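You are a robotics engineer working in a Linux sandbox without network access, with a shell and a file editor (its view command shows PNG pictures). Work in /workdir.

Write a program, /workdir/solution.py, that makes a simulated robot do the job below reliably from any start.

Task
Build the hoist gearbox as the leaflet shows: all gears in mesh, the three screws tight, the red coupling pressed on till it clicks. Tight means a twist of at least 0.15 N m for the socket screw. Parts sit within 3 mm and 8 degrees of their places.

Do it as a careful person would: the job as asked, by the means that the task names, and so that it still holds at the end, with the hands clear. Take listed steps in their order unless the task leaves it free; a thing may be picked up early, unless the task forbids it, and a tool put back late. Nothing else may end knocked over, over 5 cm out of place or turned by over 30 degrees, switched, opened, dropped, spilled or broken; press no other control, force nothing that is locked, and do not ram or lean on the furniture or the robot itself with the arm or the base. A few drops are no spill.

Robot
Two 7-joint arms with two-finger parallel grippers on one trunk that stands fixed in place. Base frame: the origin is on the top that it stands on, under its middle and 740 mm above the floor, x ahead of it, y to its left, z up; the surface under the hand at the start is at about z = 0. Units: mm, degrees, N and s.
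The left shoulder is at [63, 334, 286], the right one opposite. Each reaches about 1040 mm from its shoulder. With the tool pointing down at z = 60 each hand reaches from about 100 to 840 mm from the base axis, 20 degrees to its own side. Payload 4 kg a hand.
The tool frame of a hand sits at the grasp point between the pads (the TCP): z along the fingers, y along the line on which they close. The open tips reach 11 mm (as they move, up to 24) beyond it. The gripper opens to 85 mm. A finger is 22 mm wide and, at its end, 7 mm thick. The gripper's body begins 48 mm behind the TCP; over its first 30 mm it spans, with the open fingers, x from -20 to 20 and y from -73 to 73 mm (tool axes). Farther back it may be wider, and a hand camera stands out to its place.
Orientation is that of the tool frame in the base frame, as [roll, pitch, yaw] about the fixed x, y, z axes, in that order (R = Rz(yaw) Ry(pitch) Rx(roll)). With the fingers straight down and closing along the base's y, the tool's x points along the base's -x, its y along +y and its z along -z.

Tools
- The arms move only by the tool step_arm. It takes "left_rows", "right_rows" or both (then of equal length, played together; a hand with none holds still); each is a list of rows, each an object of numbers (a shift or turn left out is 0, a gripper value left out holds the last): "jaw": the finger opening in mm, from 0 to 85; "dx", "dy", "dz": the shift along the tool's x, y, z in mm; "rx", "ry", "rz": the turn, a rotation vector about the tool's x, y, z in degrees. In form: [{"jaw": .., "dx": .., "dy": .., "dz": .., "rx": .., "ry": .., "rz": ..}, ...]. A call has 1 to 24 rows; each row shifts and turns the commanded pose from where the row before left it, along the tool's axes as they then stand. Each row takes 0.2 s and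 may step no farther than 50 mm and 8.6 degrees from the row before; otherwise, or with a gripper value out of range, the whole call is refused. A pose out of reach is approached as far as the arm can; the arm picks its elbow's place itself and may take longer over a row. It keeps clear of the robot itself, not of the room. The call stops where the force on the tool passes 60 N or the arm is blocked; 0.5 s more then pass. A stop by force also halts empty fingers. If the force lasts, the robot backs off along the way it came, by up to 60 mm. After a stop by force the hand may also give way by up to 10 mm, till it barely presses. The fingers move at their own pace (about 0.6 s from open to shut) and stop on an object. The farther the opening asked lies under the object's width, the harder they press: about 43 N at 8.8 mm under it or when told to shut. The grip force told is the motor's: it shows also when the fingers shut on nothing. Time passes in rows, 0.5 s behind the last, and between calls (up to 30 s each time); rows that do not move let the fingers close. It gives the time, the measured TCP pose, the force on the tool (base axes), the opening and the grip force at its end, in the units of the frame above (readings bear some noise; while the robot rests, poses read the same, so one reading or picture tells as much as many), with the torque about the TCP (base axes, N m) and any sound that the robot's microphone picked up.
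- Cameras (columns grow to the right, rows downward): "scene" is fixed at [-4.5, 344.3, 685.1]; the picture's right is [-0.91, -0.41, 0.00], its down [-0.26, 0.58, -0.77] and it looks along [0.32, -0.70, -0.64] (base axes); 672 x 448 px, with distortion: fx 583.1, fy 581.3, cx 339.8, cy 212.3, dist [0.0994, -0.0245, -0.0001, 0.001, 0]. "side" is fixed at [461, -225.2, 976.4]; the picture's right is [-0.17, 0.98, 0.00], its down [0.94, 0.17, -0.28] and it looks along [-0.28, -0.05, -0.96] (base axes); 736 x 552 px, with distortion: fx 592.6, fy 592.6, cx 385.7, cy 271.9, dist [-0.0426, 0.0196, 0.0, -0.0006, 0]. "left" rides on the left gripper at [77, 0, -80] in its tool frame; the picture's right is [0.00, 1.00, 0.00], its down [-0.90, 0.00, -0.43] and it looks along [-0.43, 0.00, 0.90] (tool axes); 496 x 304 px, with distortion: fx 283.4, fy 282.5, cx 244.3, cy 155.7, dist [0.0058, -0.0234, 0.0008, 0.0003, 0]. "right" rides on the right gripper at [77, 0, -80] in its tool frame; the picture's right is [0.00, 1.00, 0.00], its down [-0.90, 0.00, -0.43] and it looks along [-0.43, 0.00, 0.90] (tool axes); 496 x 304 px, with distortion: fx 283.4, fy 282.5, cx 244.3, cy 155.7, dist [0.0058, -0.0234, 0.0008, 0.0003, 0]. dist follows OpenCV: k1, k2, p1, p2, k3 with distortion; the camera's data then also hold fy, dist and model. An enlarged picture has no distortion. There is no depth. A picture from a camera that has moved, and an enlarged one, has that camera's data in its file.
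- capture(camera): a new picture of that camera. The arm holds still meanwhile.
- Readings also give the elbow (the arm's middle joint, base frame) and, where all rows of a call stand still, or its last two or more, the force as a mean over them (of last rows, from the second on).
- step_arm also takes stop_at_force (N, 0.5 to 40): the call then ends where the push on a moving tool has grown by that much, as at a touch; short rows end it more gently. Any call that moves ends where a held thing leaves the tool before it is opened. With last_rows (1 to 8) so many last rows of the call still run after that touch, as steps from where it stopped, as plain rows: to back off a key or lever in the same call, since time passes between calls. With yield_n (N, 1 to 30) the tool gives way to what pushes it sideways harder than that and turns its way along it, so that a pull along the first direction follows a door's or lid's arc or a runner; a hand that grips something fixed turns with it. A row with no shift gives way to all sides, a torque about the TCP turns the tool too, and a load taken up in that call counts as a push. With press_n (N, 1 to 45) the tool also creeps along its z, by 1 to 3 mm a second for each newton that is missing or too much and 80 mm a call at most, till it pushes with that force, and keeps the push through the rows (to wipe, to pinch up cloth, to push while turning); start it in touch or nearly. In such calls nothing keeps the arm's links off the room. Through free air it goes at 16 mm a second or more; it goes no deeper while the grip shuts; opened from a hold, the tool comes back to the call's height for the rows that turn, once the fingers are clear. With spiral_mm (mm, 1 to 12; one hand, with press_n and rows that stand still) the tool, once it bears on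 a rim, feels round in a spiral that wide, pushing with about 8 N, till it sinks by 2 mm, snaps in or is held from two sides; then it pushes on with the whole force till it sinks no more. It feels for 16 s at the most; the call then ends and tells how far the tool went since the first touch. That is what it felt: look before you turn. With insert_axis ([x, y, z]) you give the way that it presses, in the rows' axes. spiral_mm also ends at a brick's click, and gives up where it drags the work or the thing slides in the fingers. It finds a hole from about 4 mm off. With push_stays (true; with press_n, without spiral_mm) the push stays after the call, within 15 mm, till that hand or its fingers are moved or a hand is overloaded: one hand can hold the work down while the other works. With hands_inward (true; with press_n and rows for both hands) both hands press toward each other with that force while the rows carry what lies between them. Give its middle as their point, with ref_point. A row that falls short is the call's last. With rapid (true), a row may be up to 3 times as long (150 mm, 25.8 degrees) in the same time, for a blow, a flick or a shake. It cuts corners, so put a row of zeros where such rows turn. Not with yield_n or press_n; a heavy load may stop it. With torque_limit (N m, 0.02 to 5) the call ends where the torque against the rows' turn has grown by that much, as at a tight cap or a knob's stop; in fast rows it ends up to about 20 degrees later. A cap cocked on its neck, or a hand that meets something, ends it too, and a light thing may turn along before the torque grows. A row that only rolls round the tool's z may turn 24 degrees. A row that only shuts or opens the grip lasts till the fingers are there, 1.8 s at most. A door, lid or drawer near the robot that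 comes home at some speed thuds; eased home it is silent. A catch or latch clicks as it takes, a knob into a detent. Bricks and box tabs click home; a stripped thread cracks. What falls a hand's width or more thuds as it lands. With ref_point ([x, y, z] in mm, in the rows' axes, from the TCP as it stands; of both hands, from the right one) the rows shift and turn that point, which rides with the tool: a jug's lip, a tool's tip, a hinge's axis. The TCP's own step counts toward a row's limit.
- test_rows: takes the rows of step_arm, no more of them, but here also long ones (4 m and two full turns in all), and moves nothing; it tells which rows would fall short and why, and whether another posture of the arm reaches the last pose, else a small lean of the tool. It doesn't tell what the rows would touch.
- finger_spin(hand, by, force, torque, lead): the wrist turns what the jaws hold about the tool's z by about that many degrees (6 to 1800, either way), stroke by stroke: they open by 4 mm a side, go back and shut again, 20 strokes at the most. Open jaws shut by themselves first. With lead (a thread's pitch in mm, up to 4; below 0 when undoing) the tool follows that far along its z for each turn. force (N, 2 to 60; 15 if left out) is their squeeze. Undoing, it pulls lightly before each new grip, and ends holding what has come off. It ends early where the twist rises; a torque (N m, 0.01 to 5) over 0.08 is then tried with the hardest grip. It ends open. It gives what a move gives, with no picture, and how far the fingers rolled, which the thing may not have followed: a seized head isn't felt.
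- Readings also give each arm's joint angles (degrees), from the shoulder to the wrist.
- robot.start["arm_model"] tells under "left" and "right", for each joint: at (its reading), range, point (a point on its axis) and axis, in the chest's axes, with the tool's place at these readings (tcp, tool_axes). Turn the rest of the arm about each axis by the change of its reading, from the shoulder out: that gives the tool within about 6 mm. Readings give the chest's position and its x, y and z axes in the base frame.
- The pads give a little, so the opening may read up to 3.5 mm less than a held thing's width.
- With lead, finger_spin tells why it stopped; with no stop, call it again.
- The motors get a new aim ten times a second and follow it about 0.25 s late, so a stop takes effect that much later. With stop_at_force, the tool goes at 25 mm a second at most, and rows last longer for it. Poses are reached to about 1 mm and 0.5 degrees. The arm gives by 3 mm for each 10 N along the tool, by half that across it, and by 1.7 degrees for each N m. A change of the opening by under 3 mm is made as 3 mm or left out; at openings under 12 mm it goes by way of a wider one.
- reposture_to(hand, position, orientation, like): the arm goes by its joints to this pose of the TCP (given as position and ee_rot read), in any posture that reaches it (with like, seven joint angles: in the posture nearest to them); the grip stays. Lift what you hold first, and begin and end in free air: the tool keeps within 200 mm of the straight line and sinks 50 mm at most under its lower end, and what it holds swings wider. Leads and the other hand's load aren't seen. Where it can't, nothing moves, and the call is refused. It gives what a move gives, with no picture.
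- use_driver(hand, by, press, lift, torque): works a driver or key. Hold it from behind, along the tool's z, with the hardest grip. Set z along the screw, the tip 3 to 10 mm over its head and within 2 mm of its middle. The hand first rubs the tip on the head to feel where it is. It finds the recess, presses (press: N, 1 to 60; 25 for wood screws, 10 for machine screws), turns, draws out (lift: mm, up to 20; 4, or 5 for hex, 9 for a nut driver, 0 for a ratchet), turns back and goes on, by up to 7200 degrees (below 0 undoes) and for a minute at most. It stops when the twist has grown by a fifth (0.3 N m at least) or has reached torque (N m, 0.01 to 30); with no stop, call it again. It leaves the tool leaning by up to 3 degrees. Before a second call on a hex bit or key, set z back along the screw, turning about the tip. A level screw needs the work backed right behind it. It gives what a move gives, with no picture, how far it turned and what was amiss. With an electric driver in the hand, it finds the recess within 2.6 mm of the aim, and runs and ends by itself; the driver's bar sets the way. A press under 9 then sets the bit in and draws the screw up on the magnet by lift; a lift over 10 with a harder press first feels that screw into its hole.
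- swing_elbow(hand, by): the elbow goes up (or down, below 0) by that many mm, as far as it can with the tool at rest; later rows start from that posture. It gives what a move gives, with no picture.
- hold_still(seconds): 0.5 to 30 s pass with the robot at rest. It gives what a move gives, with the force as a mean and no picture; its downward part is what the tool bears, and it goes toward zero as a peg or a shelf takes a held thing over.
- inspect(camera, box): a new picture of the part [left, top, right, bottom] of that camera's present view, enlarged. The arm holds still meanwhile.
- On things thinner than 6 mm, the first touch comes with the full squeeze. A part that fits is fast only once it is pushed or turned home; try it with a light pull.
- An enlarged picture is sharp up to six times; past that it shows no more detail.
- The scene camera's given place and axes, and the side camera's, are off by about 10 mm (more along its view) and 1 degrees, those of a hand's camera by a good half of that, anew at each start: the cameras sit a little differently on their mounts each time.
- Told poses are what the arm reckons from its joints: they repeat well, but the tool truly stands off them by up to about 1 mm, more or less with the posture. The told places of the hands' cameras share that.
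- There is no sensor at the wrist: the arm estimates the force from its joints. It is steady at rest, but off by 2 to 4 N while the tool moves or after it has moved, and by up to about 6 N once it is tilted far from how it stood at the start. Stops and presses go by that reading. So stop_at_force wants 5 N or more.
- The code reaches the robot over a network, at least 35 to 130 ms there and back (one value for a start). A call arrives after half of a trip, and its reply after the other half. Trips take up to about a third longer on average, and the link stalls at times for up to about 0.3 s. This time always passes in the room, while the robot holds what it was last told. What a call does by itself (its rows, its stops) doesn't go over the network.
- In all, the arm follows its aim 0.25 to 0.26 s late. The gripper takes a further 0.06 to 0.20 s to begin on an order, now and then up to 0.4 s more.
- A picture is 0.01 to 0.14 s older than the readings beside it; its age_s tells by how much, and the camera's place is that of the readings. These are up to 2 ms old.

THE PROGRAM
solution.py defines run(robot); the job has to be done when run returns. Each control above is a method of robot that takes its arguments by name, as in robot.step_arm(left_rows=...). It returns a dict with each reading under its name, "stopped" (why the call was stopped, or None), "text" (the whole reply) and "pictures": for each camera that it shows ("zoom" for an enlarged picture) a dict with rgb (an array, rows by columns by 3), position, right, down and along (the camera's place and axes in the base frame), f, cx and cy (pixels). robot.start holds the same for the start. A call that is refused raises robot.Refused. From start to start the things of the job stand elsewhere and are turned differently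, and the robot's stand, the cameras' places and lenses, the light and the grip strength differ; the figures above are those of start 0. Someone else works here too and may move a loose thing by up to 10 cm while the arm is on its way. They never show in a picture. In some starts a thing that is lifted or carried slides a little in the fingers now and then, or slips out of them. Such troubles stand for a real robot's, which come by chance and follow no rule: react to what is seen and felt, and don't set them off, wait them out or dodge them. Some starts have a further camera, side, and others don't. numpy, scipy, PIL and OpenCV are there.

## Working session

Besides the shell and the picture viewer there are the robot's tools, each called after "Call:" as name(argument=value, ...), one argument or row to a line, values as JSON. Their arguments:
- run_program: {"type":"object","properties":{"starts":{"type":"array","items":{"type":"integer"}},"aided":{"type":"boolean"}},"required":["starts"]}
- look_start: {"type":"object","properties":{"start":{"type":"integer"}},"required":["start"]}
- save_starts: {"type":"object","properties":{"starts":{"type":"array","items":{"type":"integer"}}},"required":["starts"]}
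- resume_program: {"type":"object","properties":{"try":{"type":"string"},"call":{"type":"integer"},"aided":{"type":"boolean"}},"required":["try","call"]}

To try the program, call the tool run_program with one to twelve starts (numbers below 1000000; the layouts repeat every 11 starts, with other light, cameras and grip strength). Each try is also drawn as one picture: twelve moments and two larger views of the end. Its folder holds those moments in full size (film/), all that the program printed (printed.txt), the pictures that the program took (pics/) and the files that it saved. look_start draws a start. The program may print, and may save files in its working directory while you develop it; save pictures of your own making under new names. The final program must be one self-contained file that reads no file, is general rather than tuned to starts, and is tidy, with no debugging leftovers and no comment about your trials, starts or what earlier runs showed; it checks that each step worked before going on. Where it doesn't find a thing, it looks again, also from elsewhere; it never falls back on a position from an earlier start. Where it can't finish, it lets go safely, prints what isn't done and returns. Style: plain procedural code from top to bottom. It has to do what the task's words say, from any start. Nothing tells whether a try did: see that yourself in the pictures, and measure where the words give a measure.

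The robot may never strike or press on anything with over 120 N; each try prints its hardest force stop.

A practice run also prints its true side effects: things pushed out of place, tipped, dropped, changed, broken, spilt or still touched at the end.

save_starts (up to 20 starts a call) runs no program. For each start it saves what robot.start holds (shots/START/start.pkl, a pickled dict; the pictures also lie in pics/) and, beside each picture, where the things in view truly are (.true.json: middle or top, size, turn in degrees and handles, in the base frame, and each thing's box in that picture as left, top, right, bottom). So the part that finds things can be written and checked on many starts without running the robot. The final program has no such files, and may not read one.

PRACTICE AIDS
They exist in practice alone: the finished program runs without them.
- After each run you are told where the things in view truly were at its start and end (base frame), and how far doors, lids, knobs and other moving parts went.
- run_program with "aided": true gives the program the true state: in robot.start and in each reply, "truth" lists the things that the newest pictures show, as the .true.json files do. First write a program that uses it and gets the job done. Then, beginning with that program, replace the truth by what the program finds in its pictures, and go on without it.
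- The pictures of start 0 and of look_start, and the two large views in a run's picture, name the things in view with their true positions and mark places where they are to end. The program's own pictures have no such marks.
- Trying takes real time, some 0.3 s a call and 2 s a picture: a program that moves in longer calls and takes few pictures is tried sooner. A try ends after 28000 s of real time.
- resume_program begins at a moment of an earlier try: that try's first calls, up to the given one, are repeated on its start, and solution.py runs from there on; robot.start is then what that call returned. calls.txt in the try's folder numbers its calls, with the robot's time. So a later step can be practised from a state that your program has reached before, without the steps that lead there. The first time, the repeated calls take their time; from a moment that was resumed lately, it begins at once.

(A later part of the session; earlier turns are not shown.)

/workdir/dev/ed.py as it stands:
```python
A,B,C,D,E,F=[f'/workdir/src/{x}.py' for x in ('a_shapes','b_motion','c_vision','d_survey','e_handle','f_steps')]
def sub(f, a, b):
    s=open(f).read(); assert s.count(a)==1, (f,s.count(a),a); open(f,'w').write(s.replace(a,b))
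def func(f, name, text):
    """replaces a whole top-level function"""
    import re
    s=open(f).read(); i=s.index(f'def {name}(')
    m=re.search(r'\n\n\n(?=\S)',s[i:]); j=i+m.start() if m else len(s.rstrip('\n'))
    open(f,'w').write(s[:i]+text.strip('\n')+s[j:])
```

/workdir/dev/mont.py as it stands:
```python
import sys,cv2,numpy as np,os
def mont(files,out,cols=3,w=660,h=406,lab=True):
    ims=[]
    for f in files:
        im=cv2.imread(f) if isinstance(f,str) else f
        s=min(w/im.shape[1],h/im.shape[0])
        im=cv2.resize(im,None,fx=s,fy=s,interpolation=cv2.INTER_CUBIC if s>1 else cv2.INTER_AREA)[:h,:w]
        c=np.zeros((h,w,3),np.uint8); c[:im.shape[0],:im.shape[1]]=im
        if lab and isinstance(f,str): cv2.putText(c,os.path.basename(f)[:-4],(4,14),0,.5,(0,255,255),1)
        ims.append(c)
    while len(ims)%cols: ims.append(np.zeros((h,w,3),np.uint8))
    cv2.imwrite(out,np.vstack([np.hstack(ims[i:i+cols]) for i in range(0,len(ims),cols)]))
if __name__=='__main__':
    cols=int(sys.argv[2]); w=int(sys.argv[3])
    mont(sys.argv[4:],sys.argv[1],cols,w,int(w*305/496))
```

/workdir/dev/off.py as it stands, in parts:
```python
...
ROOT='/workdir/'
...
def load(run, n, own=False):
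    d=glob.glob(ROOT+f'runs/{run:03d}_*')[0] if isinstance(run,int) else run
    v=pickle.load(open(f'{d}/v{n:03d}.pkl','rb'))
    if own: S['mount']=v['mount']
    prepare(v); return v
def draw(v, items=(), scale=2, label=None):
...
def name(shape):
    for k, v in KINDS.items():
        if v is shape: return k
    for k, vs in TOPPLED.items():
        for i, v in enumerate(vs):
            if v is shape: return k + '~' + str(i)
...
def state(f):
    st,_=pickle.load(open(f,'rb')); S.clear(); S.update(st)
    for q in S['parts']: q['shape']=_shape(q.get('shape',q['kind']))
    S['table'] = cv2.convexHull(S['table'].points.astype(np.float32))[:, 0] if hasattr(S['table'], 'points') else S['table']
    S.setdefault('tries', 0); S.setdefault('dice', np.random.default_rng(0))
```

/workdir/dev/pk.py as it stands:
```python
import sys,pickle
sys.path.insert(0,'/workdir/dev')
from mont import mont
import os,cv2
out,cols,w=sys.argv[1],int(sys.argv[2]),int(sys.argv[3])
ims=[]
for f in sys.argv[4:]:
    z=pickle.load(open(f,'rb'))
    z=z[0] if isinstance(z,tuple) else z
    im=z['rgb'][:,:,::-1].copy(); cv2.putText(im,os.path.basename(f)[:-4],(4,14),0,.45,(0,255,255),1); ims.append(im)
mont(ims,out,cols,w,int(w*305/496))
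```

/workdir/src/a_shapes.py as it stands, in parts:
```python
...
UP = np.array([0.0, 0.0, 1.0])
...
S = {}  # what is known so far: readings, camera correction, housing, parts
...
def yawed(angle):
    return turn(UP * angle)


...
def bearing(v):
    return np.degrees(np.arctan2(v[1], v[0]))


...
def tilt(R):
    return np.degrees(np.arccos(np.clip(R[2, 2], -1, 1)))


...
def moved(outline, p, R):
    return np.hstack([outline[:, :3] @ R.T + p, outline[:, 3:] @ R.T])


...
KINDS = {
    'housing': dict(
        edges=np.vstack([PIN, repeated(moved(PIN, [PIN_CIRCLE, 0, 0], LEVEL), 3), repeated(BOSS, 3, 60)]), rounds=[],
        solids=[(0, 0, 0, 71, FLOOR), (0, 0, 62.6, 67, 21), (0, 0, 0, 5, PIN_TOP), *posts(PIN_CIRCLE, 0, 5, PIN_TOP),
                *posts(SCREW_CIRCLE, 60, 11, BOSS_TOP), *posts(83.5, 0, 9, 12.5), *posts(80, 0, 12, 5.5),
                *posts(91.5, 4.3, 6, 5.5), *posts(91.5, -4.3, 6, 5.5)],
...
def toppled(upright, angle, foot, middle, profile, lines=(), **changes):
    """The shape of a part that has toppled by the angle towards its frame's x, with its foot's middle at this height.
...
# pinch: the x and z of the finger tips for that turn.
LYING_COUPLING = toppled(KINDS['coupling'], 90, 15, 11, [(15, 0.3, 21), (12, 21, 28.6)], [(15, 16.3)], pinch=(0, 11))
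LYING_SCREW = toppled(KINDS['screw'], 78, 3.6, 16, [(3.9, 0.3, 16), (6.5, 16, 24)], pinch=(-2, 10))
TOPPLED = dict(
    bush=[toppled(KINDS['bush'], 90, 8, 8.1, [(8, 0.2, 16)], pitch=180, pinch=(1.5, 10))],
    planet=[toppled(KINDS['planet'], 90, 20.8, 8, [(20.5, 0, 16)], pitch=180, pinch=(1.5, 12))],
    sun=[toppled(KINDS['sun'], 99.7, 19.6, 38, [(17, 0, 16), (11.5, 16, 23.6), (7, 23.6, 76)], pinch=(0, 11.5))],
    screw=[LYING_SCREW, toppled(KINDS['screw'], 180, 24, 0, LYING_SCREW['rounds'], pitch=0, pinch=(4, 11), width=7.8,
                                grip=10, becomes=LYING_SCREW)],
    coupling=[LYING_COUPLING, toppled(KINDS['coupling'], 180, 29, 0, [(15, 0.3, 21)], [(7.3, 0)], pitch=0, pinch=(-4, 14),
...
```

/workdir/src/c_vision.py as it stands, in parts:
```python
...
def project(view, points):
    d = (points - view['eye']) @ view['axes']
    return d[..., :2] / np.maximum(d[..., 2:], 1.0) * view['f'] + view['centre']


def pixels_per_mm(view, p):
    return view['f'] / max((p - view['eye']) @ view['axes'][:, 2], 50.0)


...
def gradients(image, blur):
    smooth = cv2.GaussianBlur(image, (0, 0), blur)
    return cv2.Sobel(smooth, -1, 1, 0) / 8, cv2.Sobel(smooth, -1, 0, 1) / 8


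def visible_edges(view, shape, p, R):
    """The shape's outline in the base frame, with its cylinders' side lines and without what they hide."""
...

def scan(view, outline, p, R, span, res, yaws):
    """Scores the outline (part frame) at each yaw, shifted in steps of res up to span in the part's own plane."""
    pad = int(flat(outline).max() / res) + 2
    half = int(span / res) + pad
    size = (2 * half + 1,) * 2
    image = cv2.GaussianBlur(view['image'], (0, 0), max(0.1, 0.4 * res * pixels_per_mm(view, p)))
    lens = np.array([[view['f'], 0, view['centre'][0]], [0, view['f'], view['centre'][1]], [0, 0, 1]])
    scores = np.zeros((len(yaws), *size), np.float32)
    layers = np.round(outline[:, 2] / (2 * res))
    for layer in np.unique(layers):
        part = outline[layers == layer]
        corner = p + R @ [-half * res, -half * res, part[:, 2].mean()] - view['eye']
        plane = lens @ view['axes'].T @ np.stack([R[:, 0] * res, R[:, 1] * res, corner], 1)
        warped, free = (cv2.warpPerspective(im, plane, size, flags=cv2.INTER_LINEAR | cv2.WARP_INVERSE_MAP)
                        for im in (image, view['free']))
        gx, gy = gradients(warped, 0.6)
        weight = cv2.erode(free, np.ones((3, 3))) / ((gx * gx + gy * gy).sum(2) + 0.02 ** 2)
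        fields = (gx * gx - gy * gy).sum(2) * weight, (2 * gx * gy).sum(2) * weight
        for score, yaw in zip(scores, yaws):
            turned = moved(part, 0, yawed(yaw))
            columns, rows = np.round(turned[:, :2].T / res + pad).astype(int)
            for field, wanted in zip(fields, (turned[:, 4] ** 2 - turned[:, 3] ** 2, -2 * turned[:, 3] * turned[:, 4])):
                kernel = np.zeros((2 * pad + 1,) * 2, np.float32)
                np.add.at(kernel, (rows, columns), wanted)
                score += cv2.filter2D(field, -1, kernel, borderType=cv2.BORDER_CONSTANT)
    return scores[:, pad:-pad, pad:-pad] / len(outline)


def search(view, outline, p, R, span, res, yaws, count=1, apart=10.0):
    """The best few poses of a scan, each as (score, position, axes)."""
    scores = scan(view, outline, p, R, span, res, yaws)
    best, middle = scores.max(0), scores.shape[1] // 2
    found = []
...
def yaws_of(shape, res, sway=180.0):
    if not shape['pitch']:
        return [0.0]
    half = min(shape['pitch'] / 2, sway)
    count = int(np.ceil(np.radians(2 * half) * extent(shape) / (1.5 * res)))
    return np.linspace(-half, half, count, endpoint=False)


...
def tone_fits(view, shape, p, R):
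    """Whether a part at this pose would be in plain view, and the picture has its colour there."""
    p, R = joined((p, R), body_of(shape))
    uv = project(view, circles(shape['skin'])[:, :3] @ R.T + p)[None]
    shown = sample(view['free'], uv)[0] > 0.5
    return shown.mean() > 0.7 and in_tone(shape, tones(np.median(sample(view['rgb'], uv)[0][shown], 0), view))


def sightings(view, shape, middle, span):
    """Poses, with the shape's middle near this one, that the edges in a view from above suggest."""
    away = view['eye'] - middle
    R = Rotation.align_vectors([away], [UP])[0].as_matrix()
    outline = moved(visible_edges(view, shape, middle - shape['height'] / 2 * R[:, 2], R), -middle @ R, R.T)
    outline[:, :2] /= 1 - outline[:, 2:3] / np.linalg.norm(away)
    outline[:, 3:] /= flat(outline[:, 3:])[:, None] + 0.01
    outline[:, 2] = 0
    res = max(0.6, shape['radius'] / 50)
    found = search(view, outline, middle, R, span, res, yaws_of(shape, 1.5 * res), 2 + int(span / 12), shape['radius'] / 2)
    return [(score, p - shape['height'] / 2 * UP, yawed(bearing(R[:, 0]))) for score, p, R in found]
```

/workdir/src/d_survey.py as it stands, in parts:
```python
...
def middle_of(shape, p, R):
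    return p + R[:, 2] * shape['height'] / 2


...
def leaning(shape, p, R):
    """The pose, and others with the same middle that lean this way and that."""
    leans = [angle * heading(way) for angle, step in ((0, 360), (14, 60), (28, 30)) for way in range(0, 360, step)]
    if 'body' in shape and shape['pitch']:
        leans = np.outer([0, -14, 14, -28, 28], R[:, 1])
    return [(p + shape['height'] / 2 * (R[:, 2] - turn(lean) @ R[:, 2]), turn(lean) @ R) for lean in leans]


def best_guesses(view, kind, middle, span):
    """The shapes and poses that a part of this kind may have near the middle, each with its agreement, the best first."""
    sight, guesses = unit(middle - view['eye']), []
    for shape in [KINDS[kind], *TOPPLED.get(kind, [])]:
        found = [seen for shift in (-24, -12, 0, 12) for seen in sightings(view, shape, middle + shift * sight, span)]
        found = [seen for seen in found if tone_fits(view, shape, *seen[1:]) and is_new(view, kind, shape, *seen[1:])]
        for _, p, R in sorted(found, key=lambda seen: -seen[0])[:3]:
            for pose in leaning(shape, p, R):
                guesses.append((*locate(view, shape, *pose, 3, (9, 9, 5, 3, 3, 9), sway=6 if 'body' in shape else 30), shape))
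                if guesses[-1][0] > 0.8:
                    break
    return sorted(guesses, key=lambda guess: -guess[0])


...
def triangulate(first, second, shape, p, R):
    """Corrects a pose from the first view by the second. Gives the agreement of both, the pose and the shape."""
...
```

```bash
cd /workdir && cut -c1-260 runs/029_start27/log.txt | grep -v examine
```

```text
[491 t890] suspects planet [[109.0, -41.0], [276.0, -485.0], [427.0, -576.0], [105.0, -49.0], [107.0, -39.0], [474.0, -602.0], [443.0, -54.0], [305.0, 72.0], [301.0, 75.0]]
[493 t897] identify planet 24 [108.75 -41.47   7.71] [('planet', np.float64(1.0), 0), ('planet', np.float64(1.0), 0), ('planet', np.float64(1.0), 1), ('planet~0', np.float64(0.28), 15)]
[495 t918] measured planet 25 0.84 [110.28 -41.04   1.85] 4.11 2.14
[495 t918] suspects coupling [[200.0, 57.0], [198.0, 59.0]]
[497 t941] identify coupling 26 [199.87  57.37  10.  ] [('coupling~0', np.float64(0.7), 0), ('coupling~0', np.float64(0.69), 1), ('coupling~0', np.float64(0.69), 0), ('coupling~0', np.float64(0.41), 12)]
[499 t974] measured coupling~0 27 0.67 [202.1   55.91   0.04] 156.83 1.27
[499 t974] suspects sun [[323.0, -605.0], [157.0, -583.0], [474.0, -602.0], [306.0, 72.0], [301.0, 75.0]]
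[501 t1009] identify sun 28 [ 323.27 -605.23   10.  ] [('sun~0', np.float64(0.21), 4), ('sun~0', np.float64(0.21), 4), ('sun~0', np.float64(0.19), 4), ('sun~0', np.float64(0.16), 16)]
[503 t1041] identify sun 29 [ 156.91 -582.61   10.  ] [('sun~0', np.float64(0.46), 4), ('sun~0', np.float64(0.22), 27), ('sun~0', np.float64(0.21), 2), ('sun~0', np.float64(0.21), 14)]
[505 t1057] measured sun~0 30 0.28 [ 175.82 -590.51  -17.44] -89.67 3.58
[507 t1090] identify sun 31 [ 473.82 -602.13   10.  ] [('sun~0', np.float64(0.3), 2), ('sun~0', np.float64(0.29), 2), ('sun~0', np.float64(0.29), 2), ('sun~0', np.float64(0.16), 13)]
[509 t1124] identify sun 32 [305.51  72.01  10.  ] [('sun~0', np.float64(0.78), 1), ('sun~0', np.float64(0.75), 1), ('sun~0', np.float64(0.59), 9), ('sun~0', np.float64(0.53), 10)]
[511 t1158] measured sun~0 33 0.62 [294.12  78.56   1.28] 147.96 1.71
[511 t1158] suspects screw [[279.0, -486.0], [278.0, -486.0], [276.0, -485.0], [278.0, -484.0], [277.0, -480.0], [283.0, -294.0], [282.0, -294.0], [284.0, -293.0], [282.0, -293.0], [282.0, -293.0], [400.0, -593.0], [191.0, -593.0], [444.0, -101.0], [453.0, -11
[514 t1194] identify screw 34 [ 278.8  -486.14   10.  ] [('screw~0', np.float64(0.75), 0), ('screw~0', np.float64(0.74), 0), ('screw~0', np.float64(0.61), 29), ('screw~0', np.float64(0.57), 11)]
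[516 t1211] measured screw~0 35 0.65 [ 277.19 -485.99    0.14] -128.66 5.48
[518 t1238] identify screw 36 [ 282.85 -294.24   10.  ] [('screw~1', np.float64(0.78), 2), ('screw~1', np.float64(0.78), 1), ('screw', np.float64(0.7), 4), ('screw', np.float64(0.67), 4)]
[520 t1254] measured screw~1 37 0.64 [ 283.1  -294.08   -0.06] -0.22 1.63
[520 t1254] suspects bush [[261.0, -467.0], [261.0, -467.0], [259.0, -467.0], [267.0, -463.0], [262.0, -462.0], [260.0, -457.0], [209.0, -201.0], [203.0, -199.0], [204.0, -197.0], [205.0, -195.0], [199.0, -194.0], [204.0, -193.0], [393.0, -14.0]]
[522 t1259] identify bush 38 [ 260.8  -467.13   10.  ] [('bush~0', np.float64(0.71), 13), ('bush~0', np.float64(0.71), 13), ('bush~0', np.float64(0.59), 13), ('bush~0', np.float64(0.46), 26)]
[524 t1267] measured bush~0 39 0.42 [ 259.33 -467.11    3.16] -9.64 9.26
[526 t1279] identify bush 40 [ 209.32 -201.09   10.  ] [('bush~0', np.float64(0.69), 3), ('bush~0', np.float64(0.65), 0), ('bush~0', np.float64(0.64), 2), ('bush~0', np.float64(0.57), 10)]
[528 t1289] measured bush~0 41 0.44 [ 202.8  -198.53    5.14] 49.13 7.15
[530 t1301] identify bush 42 [393.12 -14.14  10.  ] [('bush~0', np.float64(0.49), 10), ('bush~0', np.float64(0.49), 10), ('bush~0', np.float64(0.46), 12), ('bush~0', np.float64(0.43), 2)]
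[532 t1309] measured bush~0 43 0.40 [398.72 -25.46   5.14] -89.84 8.73
[534 t1322] identify bush 44 [255.03 -90.03  28.  ] [('bush~0', np.float64(0.58), 16), ('bush~0', np.float64(0.58), 13), ('bush~0', np.float64(0.57), 3), ('bush~0', np.float64(0.54), 15)]
[536 t1327] measured bush~0 45 0.53 [ 307.73 -136.1    51.89] -47.40 13.17
[557 t1363] suspects bush [[260.0, -468.0], [266.0, -467.0], [261.0, -467.0], [261.0, -467.0], [259.0, -467.0], [258.0, -467.0], [261.0, -465.0], [267.0, -463.0], [262.0, -462.0], [261.0, -458.0], [260.0, -457.0], [209.0, -201.0], [206.0, -201.0], [203.0, -199
[560 t1369] identify bush 57 [255.03 -90.03  28.  ] [('bush~0', np.float64(0.61), 15), ('bush~0', np.float64(0.61), 15), ('bush~0', np.float64(0.52), 2), ('bush~0', np.float64(0.5), 1)]
[562 t1375] measured bush~0 58 0.38 [ 322.34 -100.39   59.18] -17.65 5.66
[562 t1375] CHECKPOINT found call 562
[562 t1375] housing [255.03 -90.03   0.  ] 0.16 0.00
[562 t1375] ring [ 402.41 -465.85   -0.26] 1.23 0.00
[562 t1375] planet [ 209.19 -332.81   -0.19] 7.34 0.00
[562 t1375] bush [ 197.   -394.73    0.05] 0.00 0.00
[562 t1375] planet [ 100.07 -234.83   -0.24] 4.81 0.00
[562 t1375] bush [ 216.06 -247.36    0.05] 0.00 0.00
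[562 t1375] screw [ 395.72 -114.98   10.04] 0.00 0.00
[562 t1375] cover [ 390.24 -270.11   -0.43] 0.17 0.00
[562 t1375] planet [110.28 -41.04   0.  ] 4.11 0.00
[562 t1375] coupling~0 [202.1   55.91   0.  ] 156.83 0.00
[562 t1375] sun~0 [294.12  78.56   0.  ] 147.96 0.00
[562 t1375] screw~0 [ 277.19 -485.99    0.14] -128.66 5.48
[562 t1375] screw~1 [ 283.1  -294.08    0.  ] -0.22 0.00
[562 t1375] bush~0 [ 307.73 -136.1    51.89] -47.40 13.17
```

```bash
cd /workdir && R=runs/029_start27 && python3 dev/pk.py v/m.png 4 400 $R/v0{26,27,32,33,34,35,36,37,38,39,40,41,42,43,44,45}.pkl
```

```text
(no output)
```

View /workdir/v/m.png

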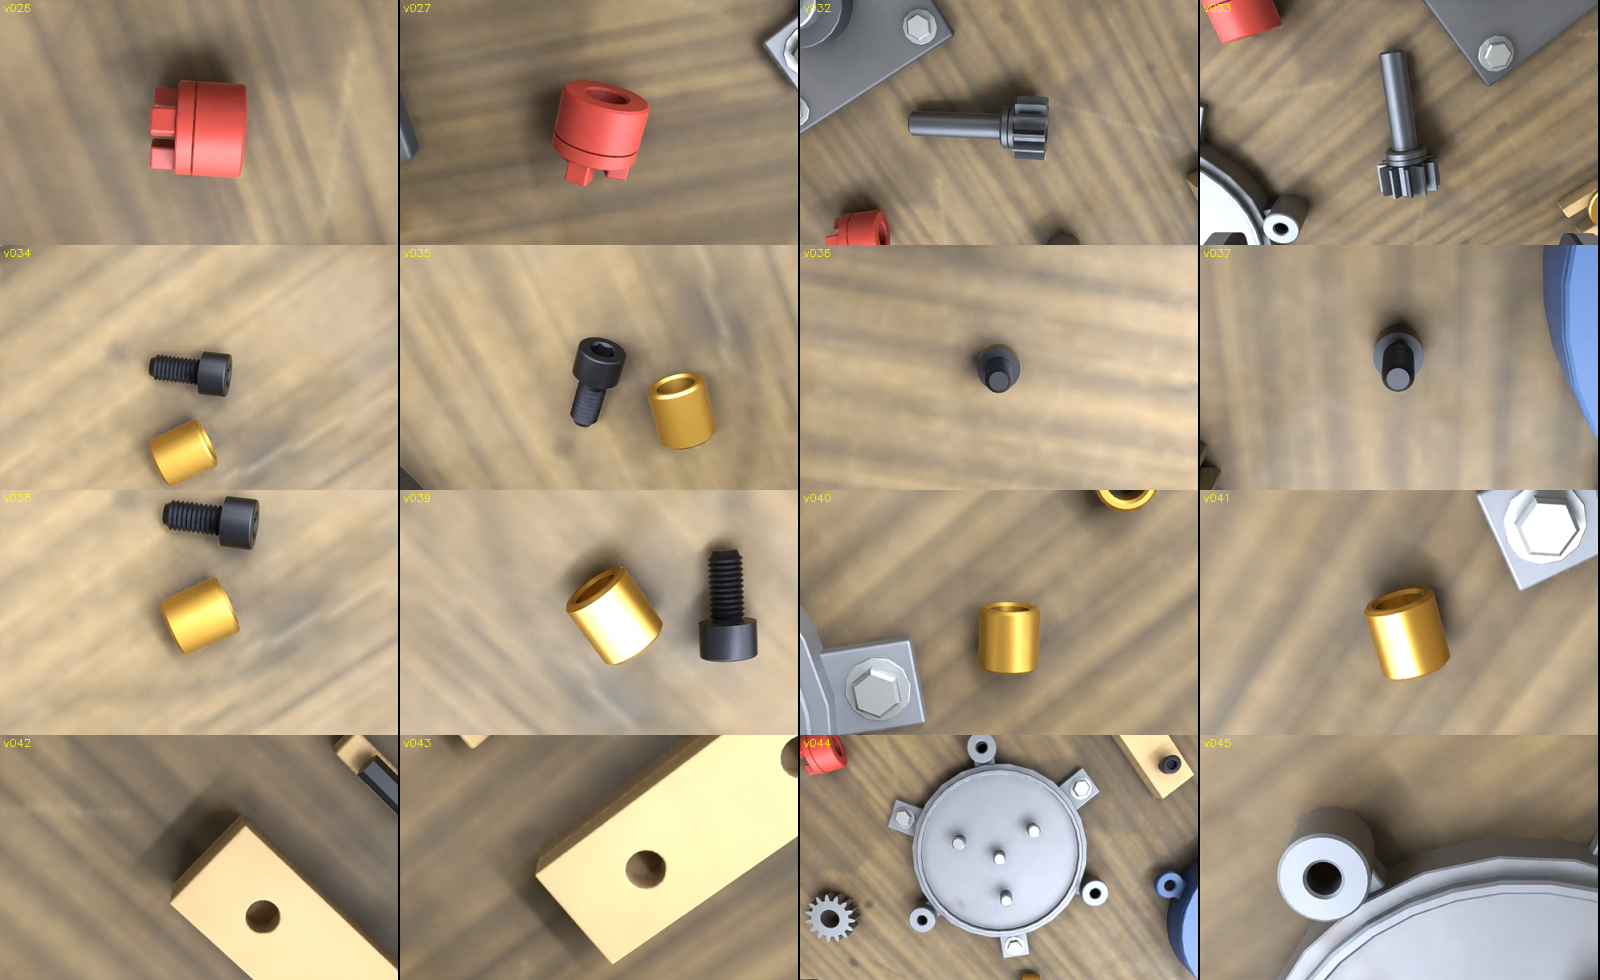

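```bash
cd /workdir && cat > dev/y1.py <<'E'
from off import *
state(ROOT+'runs/029_start27/state_found.pkl')
S['parts']=[q for q in S['parts'] if q['shape'] is KINDS[q['kind']]]
cases=[('coupling',26,[199.87,57.37,10],22),('sun',32,[305.5,72,10],22),('screw',34,[278.8,-486.1,10],22),('screw',36,[282.85,-294.2,10],22),('bush',38,[260.8,-467.1,10],22),('bush',40,[209.3,-201,10],22),('bush',42,[393.1,-14.1,10],22),('bush',44,[255,-90,28],85)]
if len(sys.argv)>1: cases=[c for c in cases if c[0] in sys.argv[1:]]
ims=[]
for kind,n,m,span in cases:
    t=time.time()
    a,b=load(29,n),load(29,n+1)
    g=best_guesses(a,kind,np.array(m,float),span)
    t1=time.time()-t
    if not g: print(kind,n,'none'); continue
    r=sorted((triangulate(a,b,x[3],*x[1:3]) for x in g[:5]),key=lambda s:-s[0])
    print(kind,n,round(t1,1),round(time.time()-t-t1,1),[(name(x[3]),round(float(x[0]),2),round(tilt(x[2]))) for x in g[:4]])
    for s,p,R,sh in r[:3]: print('     ',name(sh),round(s,2),p,round(bearing(R[:,0])),round(tilt(R),1),tone_fits(a,sh,p,R),tone_fits(b,sh,p,R))
    s,p,R,sh=r[0]
    for v in (a,b):
        im=draw(v,[(sh,p,R)],3); c=(project(v,middle_of(sh,p,R))*3).astype(int); h=int(3*pixels_per_mm(v,p)*sh['radius']*1.5)
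        ims.append(cv2.getRectSubPix(im,(2*h,2*h),tuple(map(float,c))))
mont(ims,ROOT+'v/m.png',4,400,400)
E
cd dev && python3 y1.py
```

```text
coupling 26 95.6 36.2 [('coupling~0', 0.7, 0), ('coupling~0', 0.69, 0), ('coupling~0', 0.68, 1), ('coupling~0', 0.41, 12)]
      coupling~0 0.67 [202.11  55.94   0.06] 157 1.3 True True
      coupling~0 0.67 [202.08  55.92   0.13] 157 1.3 True True
      coupling~0 0.66 [202.13  55.96   0.11] 157 1.3 True True
sun 32 42.7 36.0 [('sun~0', 0.78, 1), ('sun~0', 0.75, 1), ('sun~0', 0.57, 9), ('sun~0', 0.52, 14)]
      sun~0 0.62 [294.14  78.57   1.28] 148 1.6 True True
      sun~0 0.61 [294.34  78.09  -1.53] 148 0.7 True True
      sun~0 0.51 [299.48  74.39  -4.47] 149 13.5 True True
screw 34 14.3 29.5 [('screw~0', 0.75, 0), ('screw~0', 0.74, 0), ('screw~0', 0.61, 29), ('screw~0', 0.57, 11)]
      screw~0 0.66 [ 277.22 -485.99    0.18] -129 5.7 True True
      screw~0 0.66 [ 277.14 -485.96    0.14] -129 5.0 True True
      screw~0 0.66 [ 276.13 -485.25    0.28] -131 5.5 True True
screw 36 12.5 0.8 [('screw~1', 0.82, 2), ('screw~1', 0.8, 1), ('screw', 0.72, 4), ('screw', 0.67, 4)]
      screw~1 0.63 [ 283.1  -294.07   -0.05] 0 1.6 True True
      screw~1 0.62 [ 283.1  -294.03    0.14] 0 1.7 True True
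      screw 0.42 [ 283.89 -294.    -15.21] 0 2.7 True True
bush 38 4.9 5.8 [('bush~0', 0.74, 13), ('bush~0', 0.73, 13), ('bush~0', 0.58, 13), ('bush~0', 0.45, 26)]
      bush~0 0.45 [ 259.3  -466.97    3.43] -10 9.7 True False
      bush~0 0.43 [ 259.33 -467.11    3.15] -10 9.2 True False
      bush~0 0.42 [ 259.36 -467.2     3.22] -10 9.2 True False
bush 40 4.5 8.5 [('bush~0', 0.68, 3), ('bush~0', 0.61, 2), ('bush~0', 0.57, 10), ('bush~0', 0.51, 10)]
      bush~0 0.44 [ 202.72 -198.41    5.32] 49 7.0 True True
      bush~0 0.4 [ 202.73 -198.44    5.08] 49 7.0 True True
      bush~0 0.33 [ 202.97 -198.      5.83] 44 2.8 True True
bush 42 5.0 9.6 [('bush~0', 0.52, 10), ('bush~0', 0.47, 12), ('bush~0', 0.46, 12), ('bush~0', 0.45, 2)]
      bush~0 0.38 [398.89 -25.44   5.27] -90 8.8 True True
      bush~0 0.36 [400.28 -25.45   5.15] -90 8.8 True True
      bush~0 0.34 [401.3  -25.41   5.38] -89 8.7 True True
bush 44 1.8 9.7 [('bush~0', 0.64, 16), ('bush~0', 0.58, 16), ('bush~0', 0.57, 2), ('bush~0', 0.55, 3)]
      bush~0 0.43 [188.13 -71.38  34.43] -11 2.3 True False
      bush~0 0.39 [188.26 -72.38  34.31] -13 1.7 True False
      bush~0 0.36 [174.41 -73.06   4.4 ] -7 16.1 False True
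```

View /workdir/v/m.png

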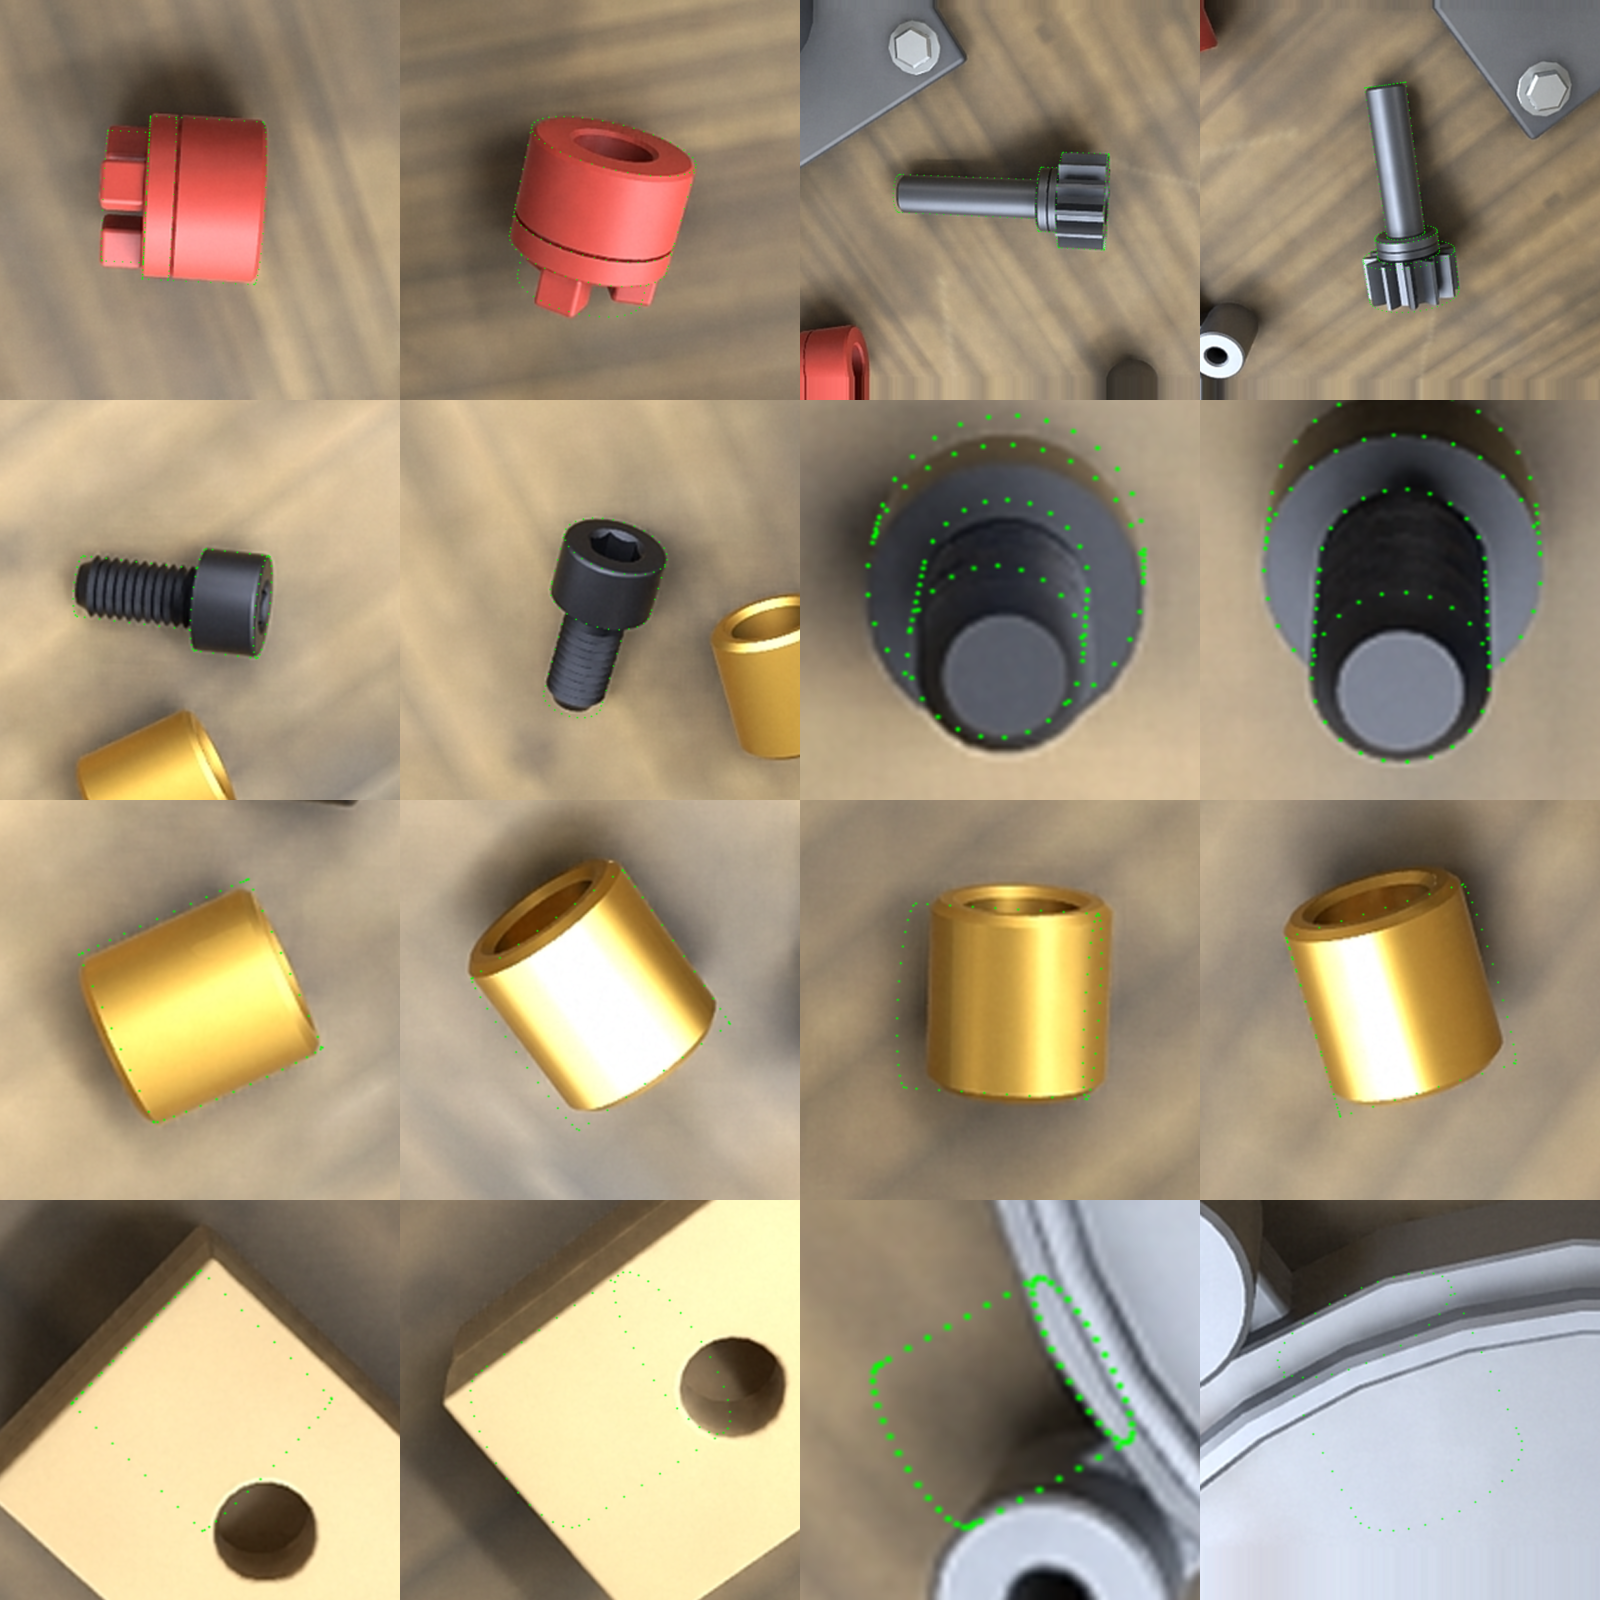

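```bash
cd /workdir && cp -r src v/src_029 && cd dev && python3 - <<'E'
from ed import *
func(C,'scan','''
def scan(view, outline, p, R, span, res, yaws):
    """Scores the outline (part frame) at each yaw, shifted in steps of res up to span in the part's own plane.
    Its points are gathered, along their lines of sight, in as few levels as that span allows."""
    eye = R.T @ (view['eye'] - p)
    layers = np.unique(np.round(outline[:, 2] / (res * max(2, eye[2] / span))), return_inverse=True)[1]
    levels = np.bincount(layers, outline[:, 2]) / np.bincount(layers)
    turned = np.array([moved(outline, 0, yawed(yaw)) for yaw in yaws])
    slopes = (turned[..., :2] - eye[:2]) / (turned[..., 2:3] - eye[2])
    cells = np.round((turned[..., :2] + slopes * (levels[layers] - outline[:, 2])[:, None]) / res).astype(int)
    tx, ty = np.moveaxis(turned[..., 3:5] - slopes * turned[..., 5:], -1, 0)
    pad = np.abs(cells).max() + 2
    half = int(span / res) + pad
    size = (2 * half + 1,) * 2
    image = cv2.GaussianBlur(view['image'], (0, 0), max(0.1, 0.4 * res * pixels_per_mm(view, p)))
    lens = np.array([[view['f'], 0, view['centre'][0]], [0, view['f'], view['centre'][1]], [0, 0, 1]])
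    scores = np.zeros((len(yaws), *size), np.float32)
    for layer, level in enumerate(levels):
        corner = p + R @ [-half * res, -half * res, level] - view['eye']
        plane = lens @ view['axes'].T @ np.stack([R[:, 0] * res, R[:, 1] * res, corner], 1)
        warped, free = (cv2.warpPerspective(im, plane, size, flags=cv2.INTER_LINEAR | cv2.WARP_INVERSE_MAP)
                        for im in (image, view['free']))
        gx, gy = gradients(warped, 0.6)
        weight = cv2.erode(free, np.ones((3, 3))) / ((gx * gx + gy * gy).sum(2) + 0.02 ** 2)
        for field, wanted in ((gx * gx - gy * gy, ty * ty - tx * tx), (2 * gx * gy, -2 * tx * ty)):
            field = field.sum(2) * weight
            for score, cell, values in zip(scores, cells[:, layers == layer] + pad, wanted[:, layers == layer]):
                kernel = np.zeros((2 * pad + 1,) * 2, np.float32)
                np.add.at(kernel, (cell[:, 1], cell[:, 0]), values)
                score += cv2.filter2D(field, -1, kernel, borderType=cv2.BORDER_CONSTANT)
    return scores[:, pad:-pad, pad:-pad] / len(outline)
''')
func(C,'sightings','''
def sightings(view, shape, middle, span):
    """Poses, with the shape's middle near this one, that the edges in a view from above suggest."""
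    R = Rotation.align_vectors([view['eye'] - middle], [UP])[0].as_matrix()
    outline = moved(visible_edges(view, shape, middle - shape['height'] / 2 * R[:, 2], R), -middle @ R, R.T)
    res = max(0.6, shape['radius'] / 50)
    found = search(view, outline, middle, R, span, res, yaws_of(shape, 1.5 * res), 2 + int(span / 12), shape['radius'] / 2)
    return [(score, p - shape['height'] / 2 * UP, yawed(bearing(R[:, 0]))) for score, p, R in found]
''')
sub(D,"        leans = np.outer([0, -14, 14, -28, 28], R[:, 1])\n","        leans = [0 * UP, 90 * UP, *np.outer([-14, 14, -28, 28], R[:, 1])]\n")
sub(D,'"""The pose, and others with the same middle that lean this way and that."""','"""The pose, and others with the same middle that lean this way and that, or lie across it."""')
sub(A,"LYING_COUPLING = toppled(KINDS['coupling'], 90, 15, 11, [(15, 0.3, 21), (12, 21, 28.6)], [(15, 16.3)], pinch=(0, 11))",
"LYING_COUPLING = toppled(KINDS['coupling'], 90, 15, 11, [(15, 0.5, 21), (12, 21, 28.6)], [(15, 16.3), (7.3, 0)], pinch=(0, 11))")
sub(A,"LYING_SCREW = toppled(KINDS['screw'], 78, 3.6, 16, [(3.9, 0.3, 16), (6.5, 16, 24)], pinch=(-2, 10))",
"LYING_SCREW = toppled(KINDS['screw'], 78, 3.6, 16, [(3.9, 1.2, 16), (6.5, 16, 24)], [(3, 0)], pinch=(-2, 10))")
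sub(A,"bush=[toppled(KINDS['bush'], 90, 8, 8.1, [(8, 0.2, 16)], pitch=180, pinch=(1.5, 10))],",
"bush=[toppled(KINDS['bush'], 90, 8, 8.1, [(8, 0.8, 15.4), (7.15, 0, 16.2)], [(5.3, -0.1), (5.3, 16.3)], pitch=180,\n                  pinch=(1.5, 10))],")
sub(A,"LYING_SCREW['rounds'], pitch=0, pinch=(4, 11), width=7.8,\n                                grip=10,","LYING_SCREW['rounds'], [(3, 0)], pitch=0, pinch=(4, 11),\n                                width=7.8, grip=10,")
E
python3 y1.py
```

```text
coupling 26 20.1 3.0 [('coupling~0', 0.7, 1), ('coupling~0', 0.7, 1), ('coupling~0', 0.43, 12), ('coupling~0', 0.39, 0)]
      coupling~0 0.66 [202.12  55.94  -0.08] 157 1.4 True True
      coupling~0 0.66 [202.1   55.89  -0.03] 157 1.4 True True
      coupling~0 0.65 [202.11  55.91  -0.03] 157 1.4 True True
sun 32 11.2 2.9 [('sun~0', 0.49, 1), ('sun~0', 0.42, 2), ('sun~0', 0.42, 12), ('sun', 0.41, 15)]
      sun~0 0.36 [296.6   81.47  -4.02] 148 1.5 True True
      sun~0 0.36 [296.49  82.58  -1.59] 146 1.5 True True
      sun~0 0.34 [293.23  84.62  -1.03] 146 13.0 True True
screw 34 4.5 2.6 [('screw~0', 0.76, 1), ('screw~0', 0.69, 0), ('screw~0', 0.62, 28), ('screw~0', 0.6, 15)]
      screw~0 0.64 [ 276.89 -486.38    0.15] -129 5.8 True True
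      screw~0 0.64 [ 276.57 -486.15    0.34] -129 2.7 True True
      screw~0 0.61 [ 276.06 -485.46   -0.6 ] -130 4.9 True True
screw 36 4.5 0.3 [('screw~1', 0.71, 1), ('screw~1', 0.69, 1), ('screw', 0.64, 4), ('screw', 0.6, 10)]
      screw~1 0.57 [ 283.17 -293.62    1.02] 0 0.8 True True
      screw~1 0.56 [ 283.18 -293.64    1.02] 0 0.8 True True
      screw 0.44 [ 284.05 -293.24  -14.39] 0 3.0 True True
bush 38 1.7 1.2 [('bush~0', 0.63, 13), ('bush~0', 0.59, 2), ('bush~0', 0.58, 13), ('bush~0', 0.58, 13)]
      bush~0 0.55 [ 260.05 -466.58   -0.89] 80 2.4 True True
      bush~0 0.55 [ 260.   -466.58   -0.9 ] 80 2.4 True True
      bush~0 0.41 [ 258.73 -467.05    3.05] -9 12.3 True False
bush 40 1.7 1.2 [('bush~0', 0.57, 0), ('bush~0', 0.57, 2), ('bush~0', 0.54, 1), ('bush~0', 0.5, 1)]
      bush~0 0.53 [ 203.03 -197.92    0.52] 139 1.3 True True
      bush~0 0.51 [ 203.   -197.96    0.51] 139 0.9 True True
      bush~0 0.5 [ 203.01 -197.99    0.46] 139 0.9 True True
bush 42 1.9 1.4 [('bush~0', 0.52, 9), ('bush~0', 0.4, 1), ('bush~0', 0.4, 1), ('bush~0', 0.35, 1)]
      bush~0 0.32 [399.8  -22.92   9.41] -179 5.8 True True
      bush~0 0.32 [399.8  -22.94   9.44] -179 5.8 True True
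      bush~0 0.3 [395.79 -14.73 -30.29] 90 8.9 True True
bush 44 none
```

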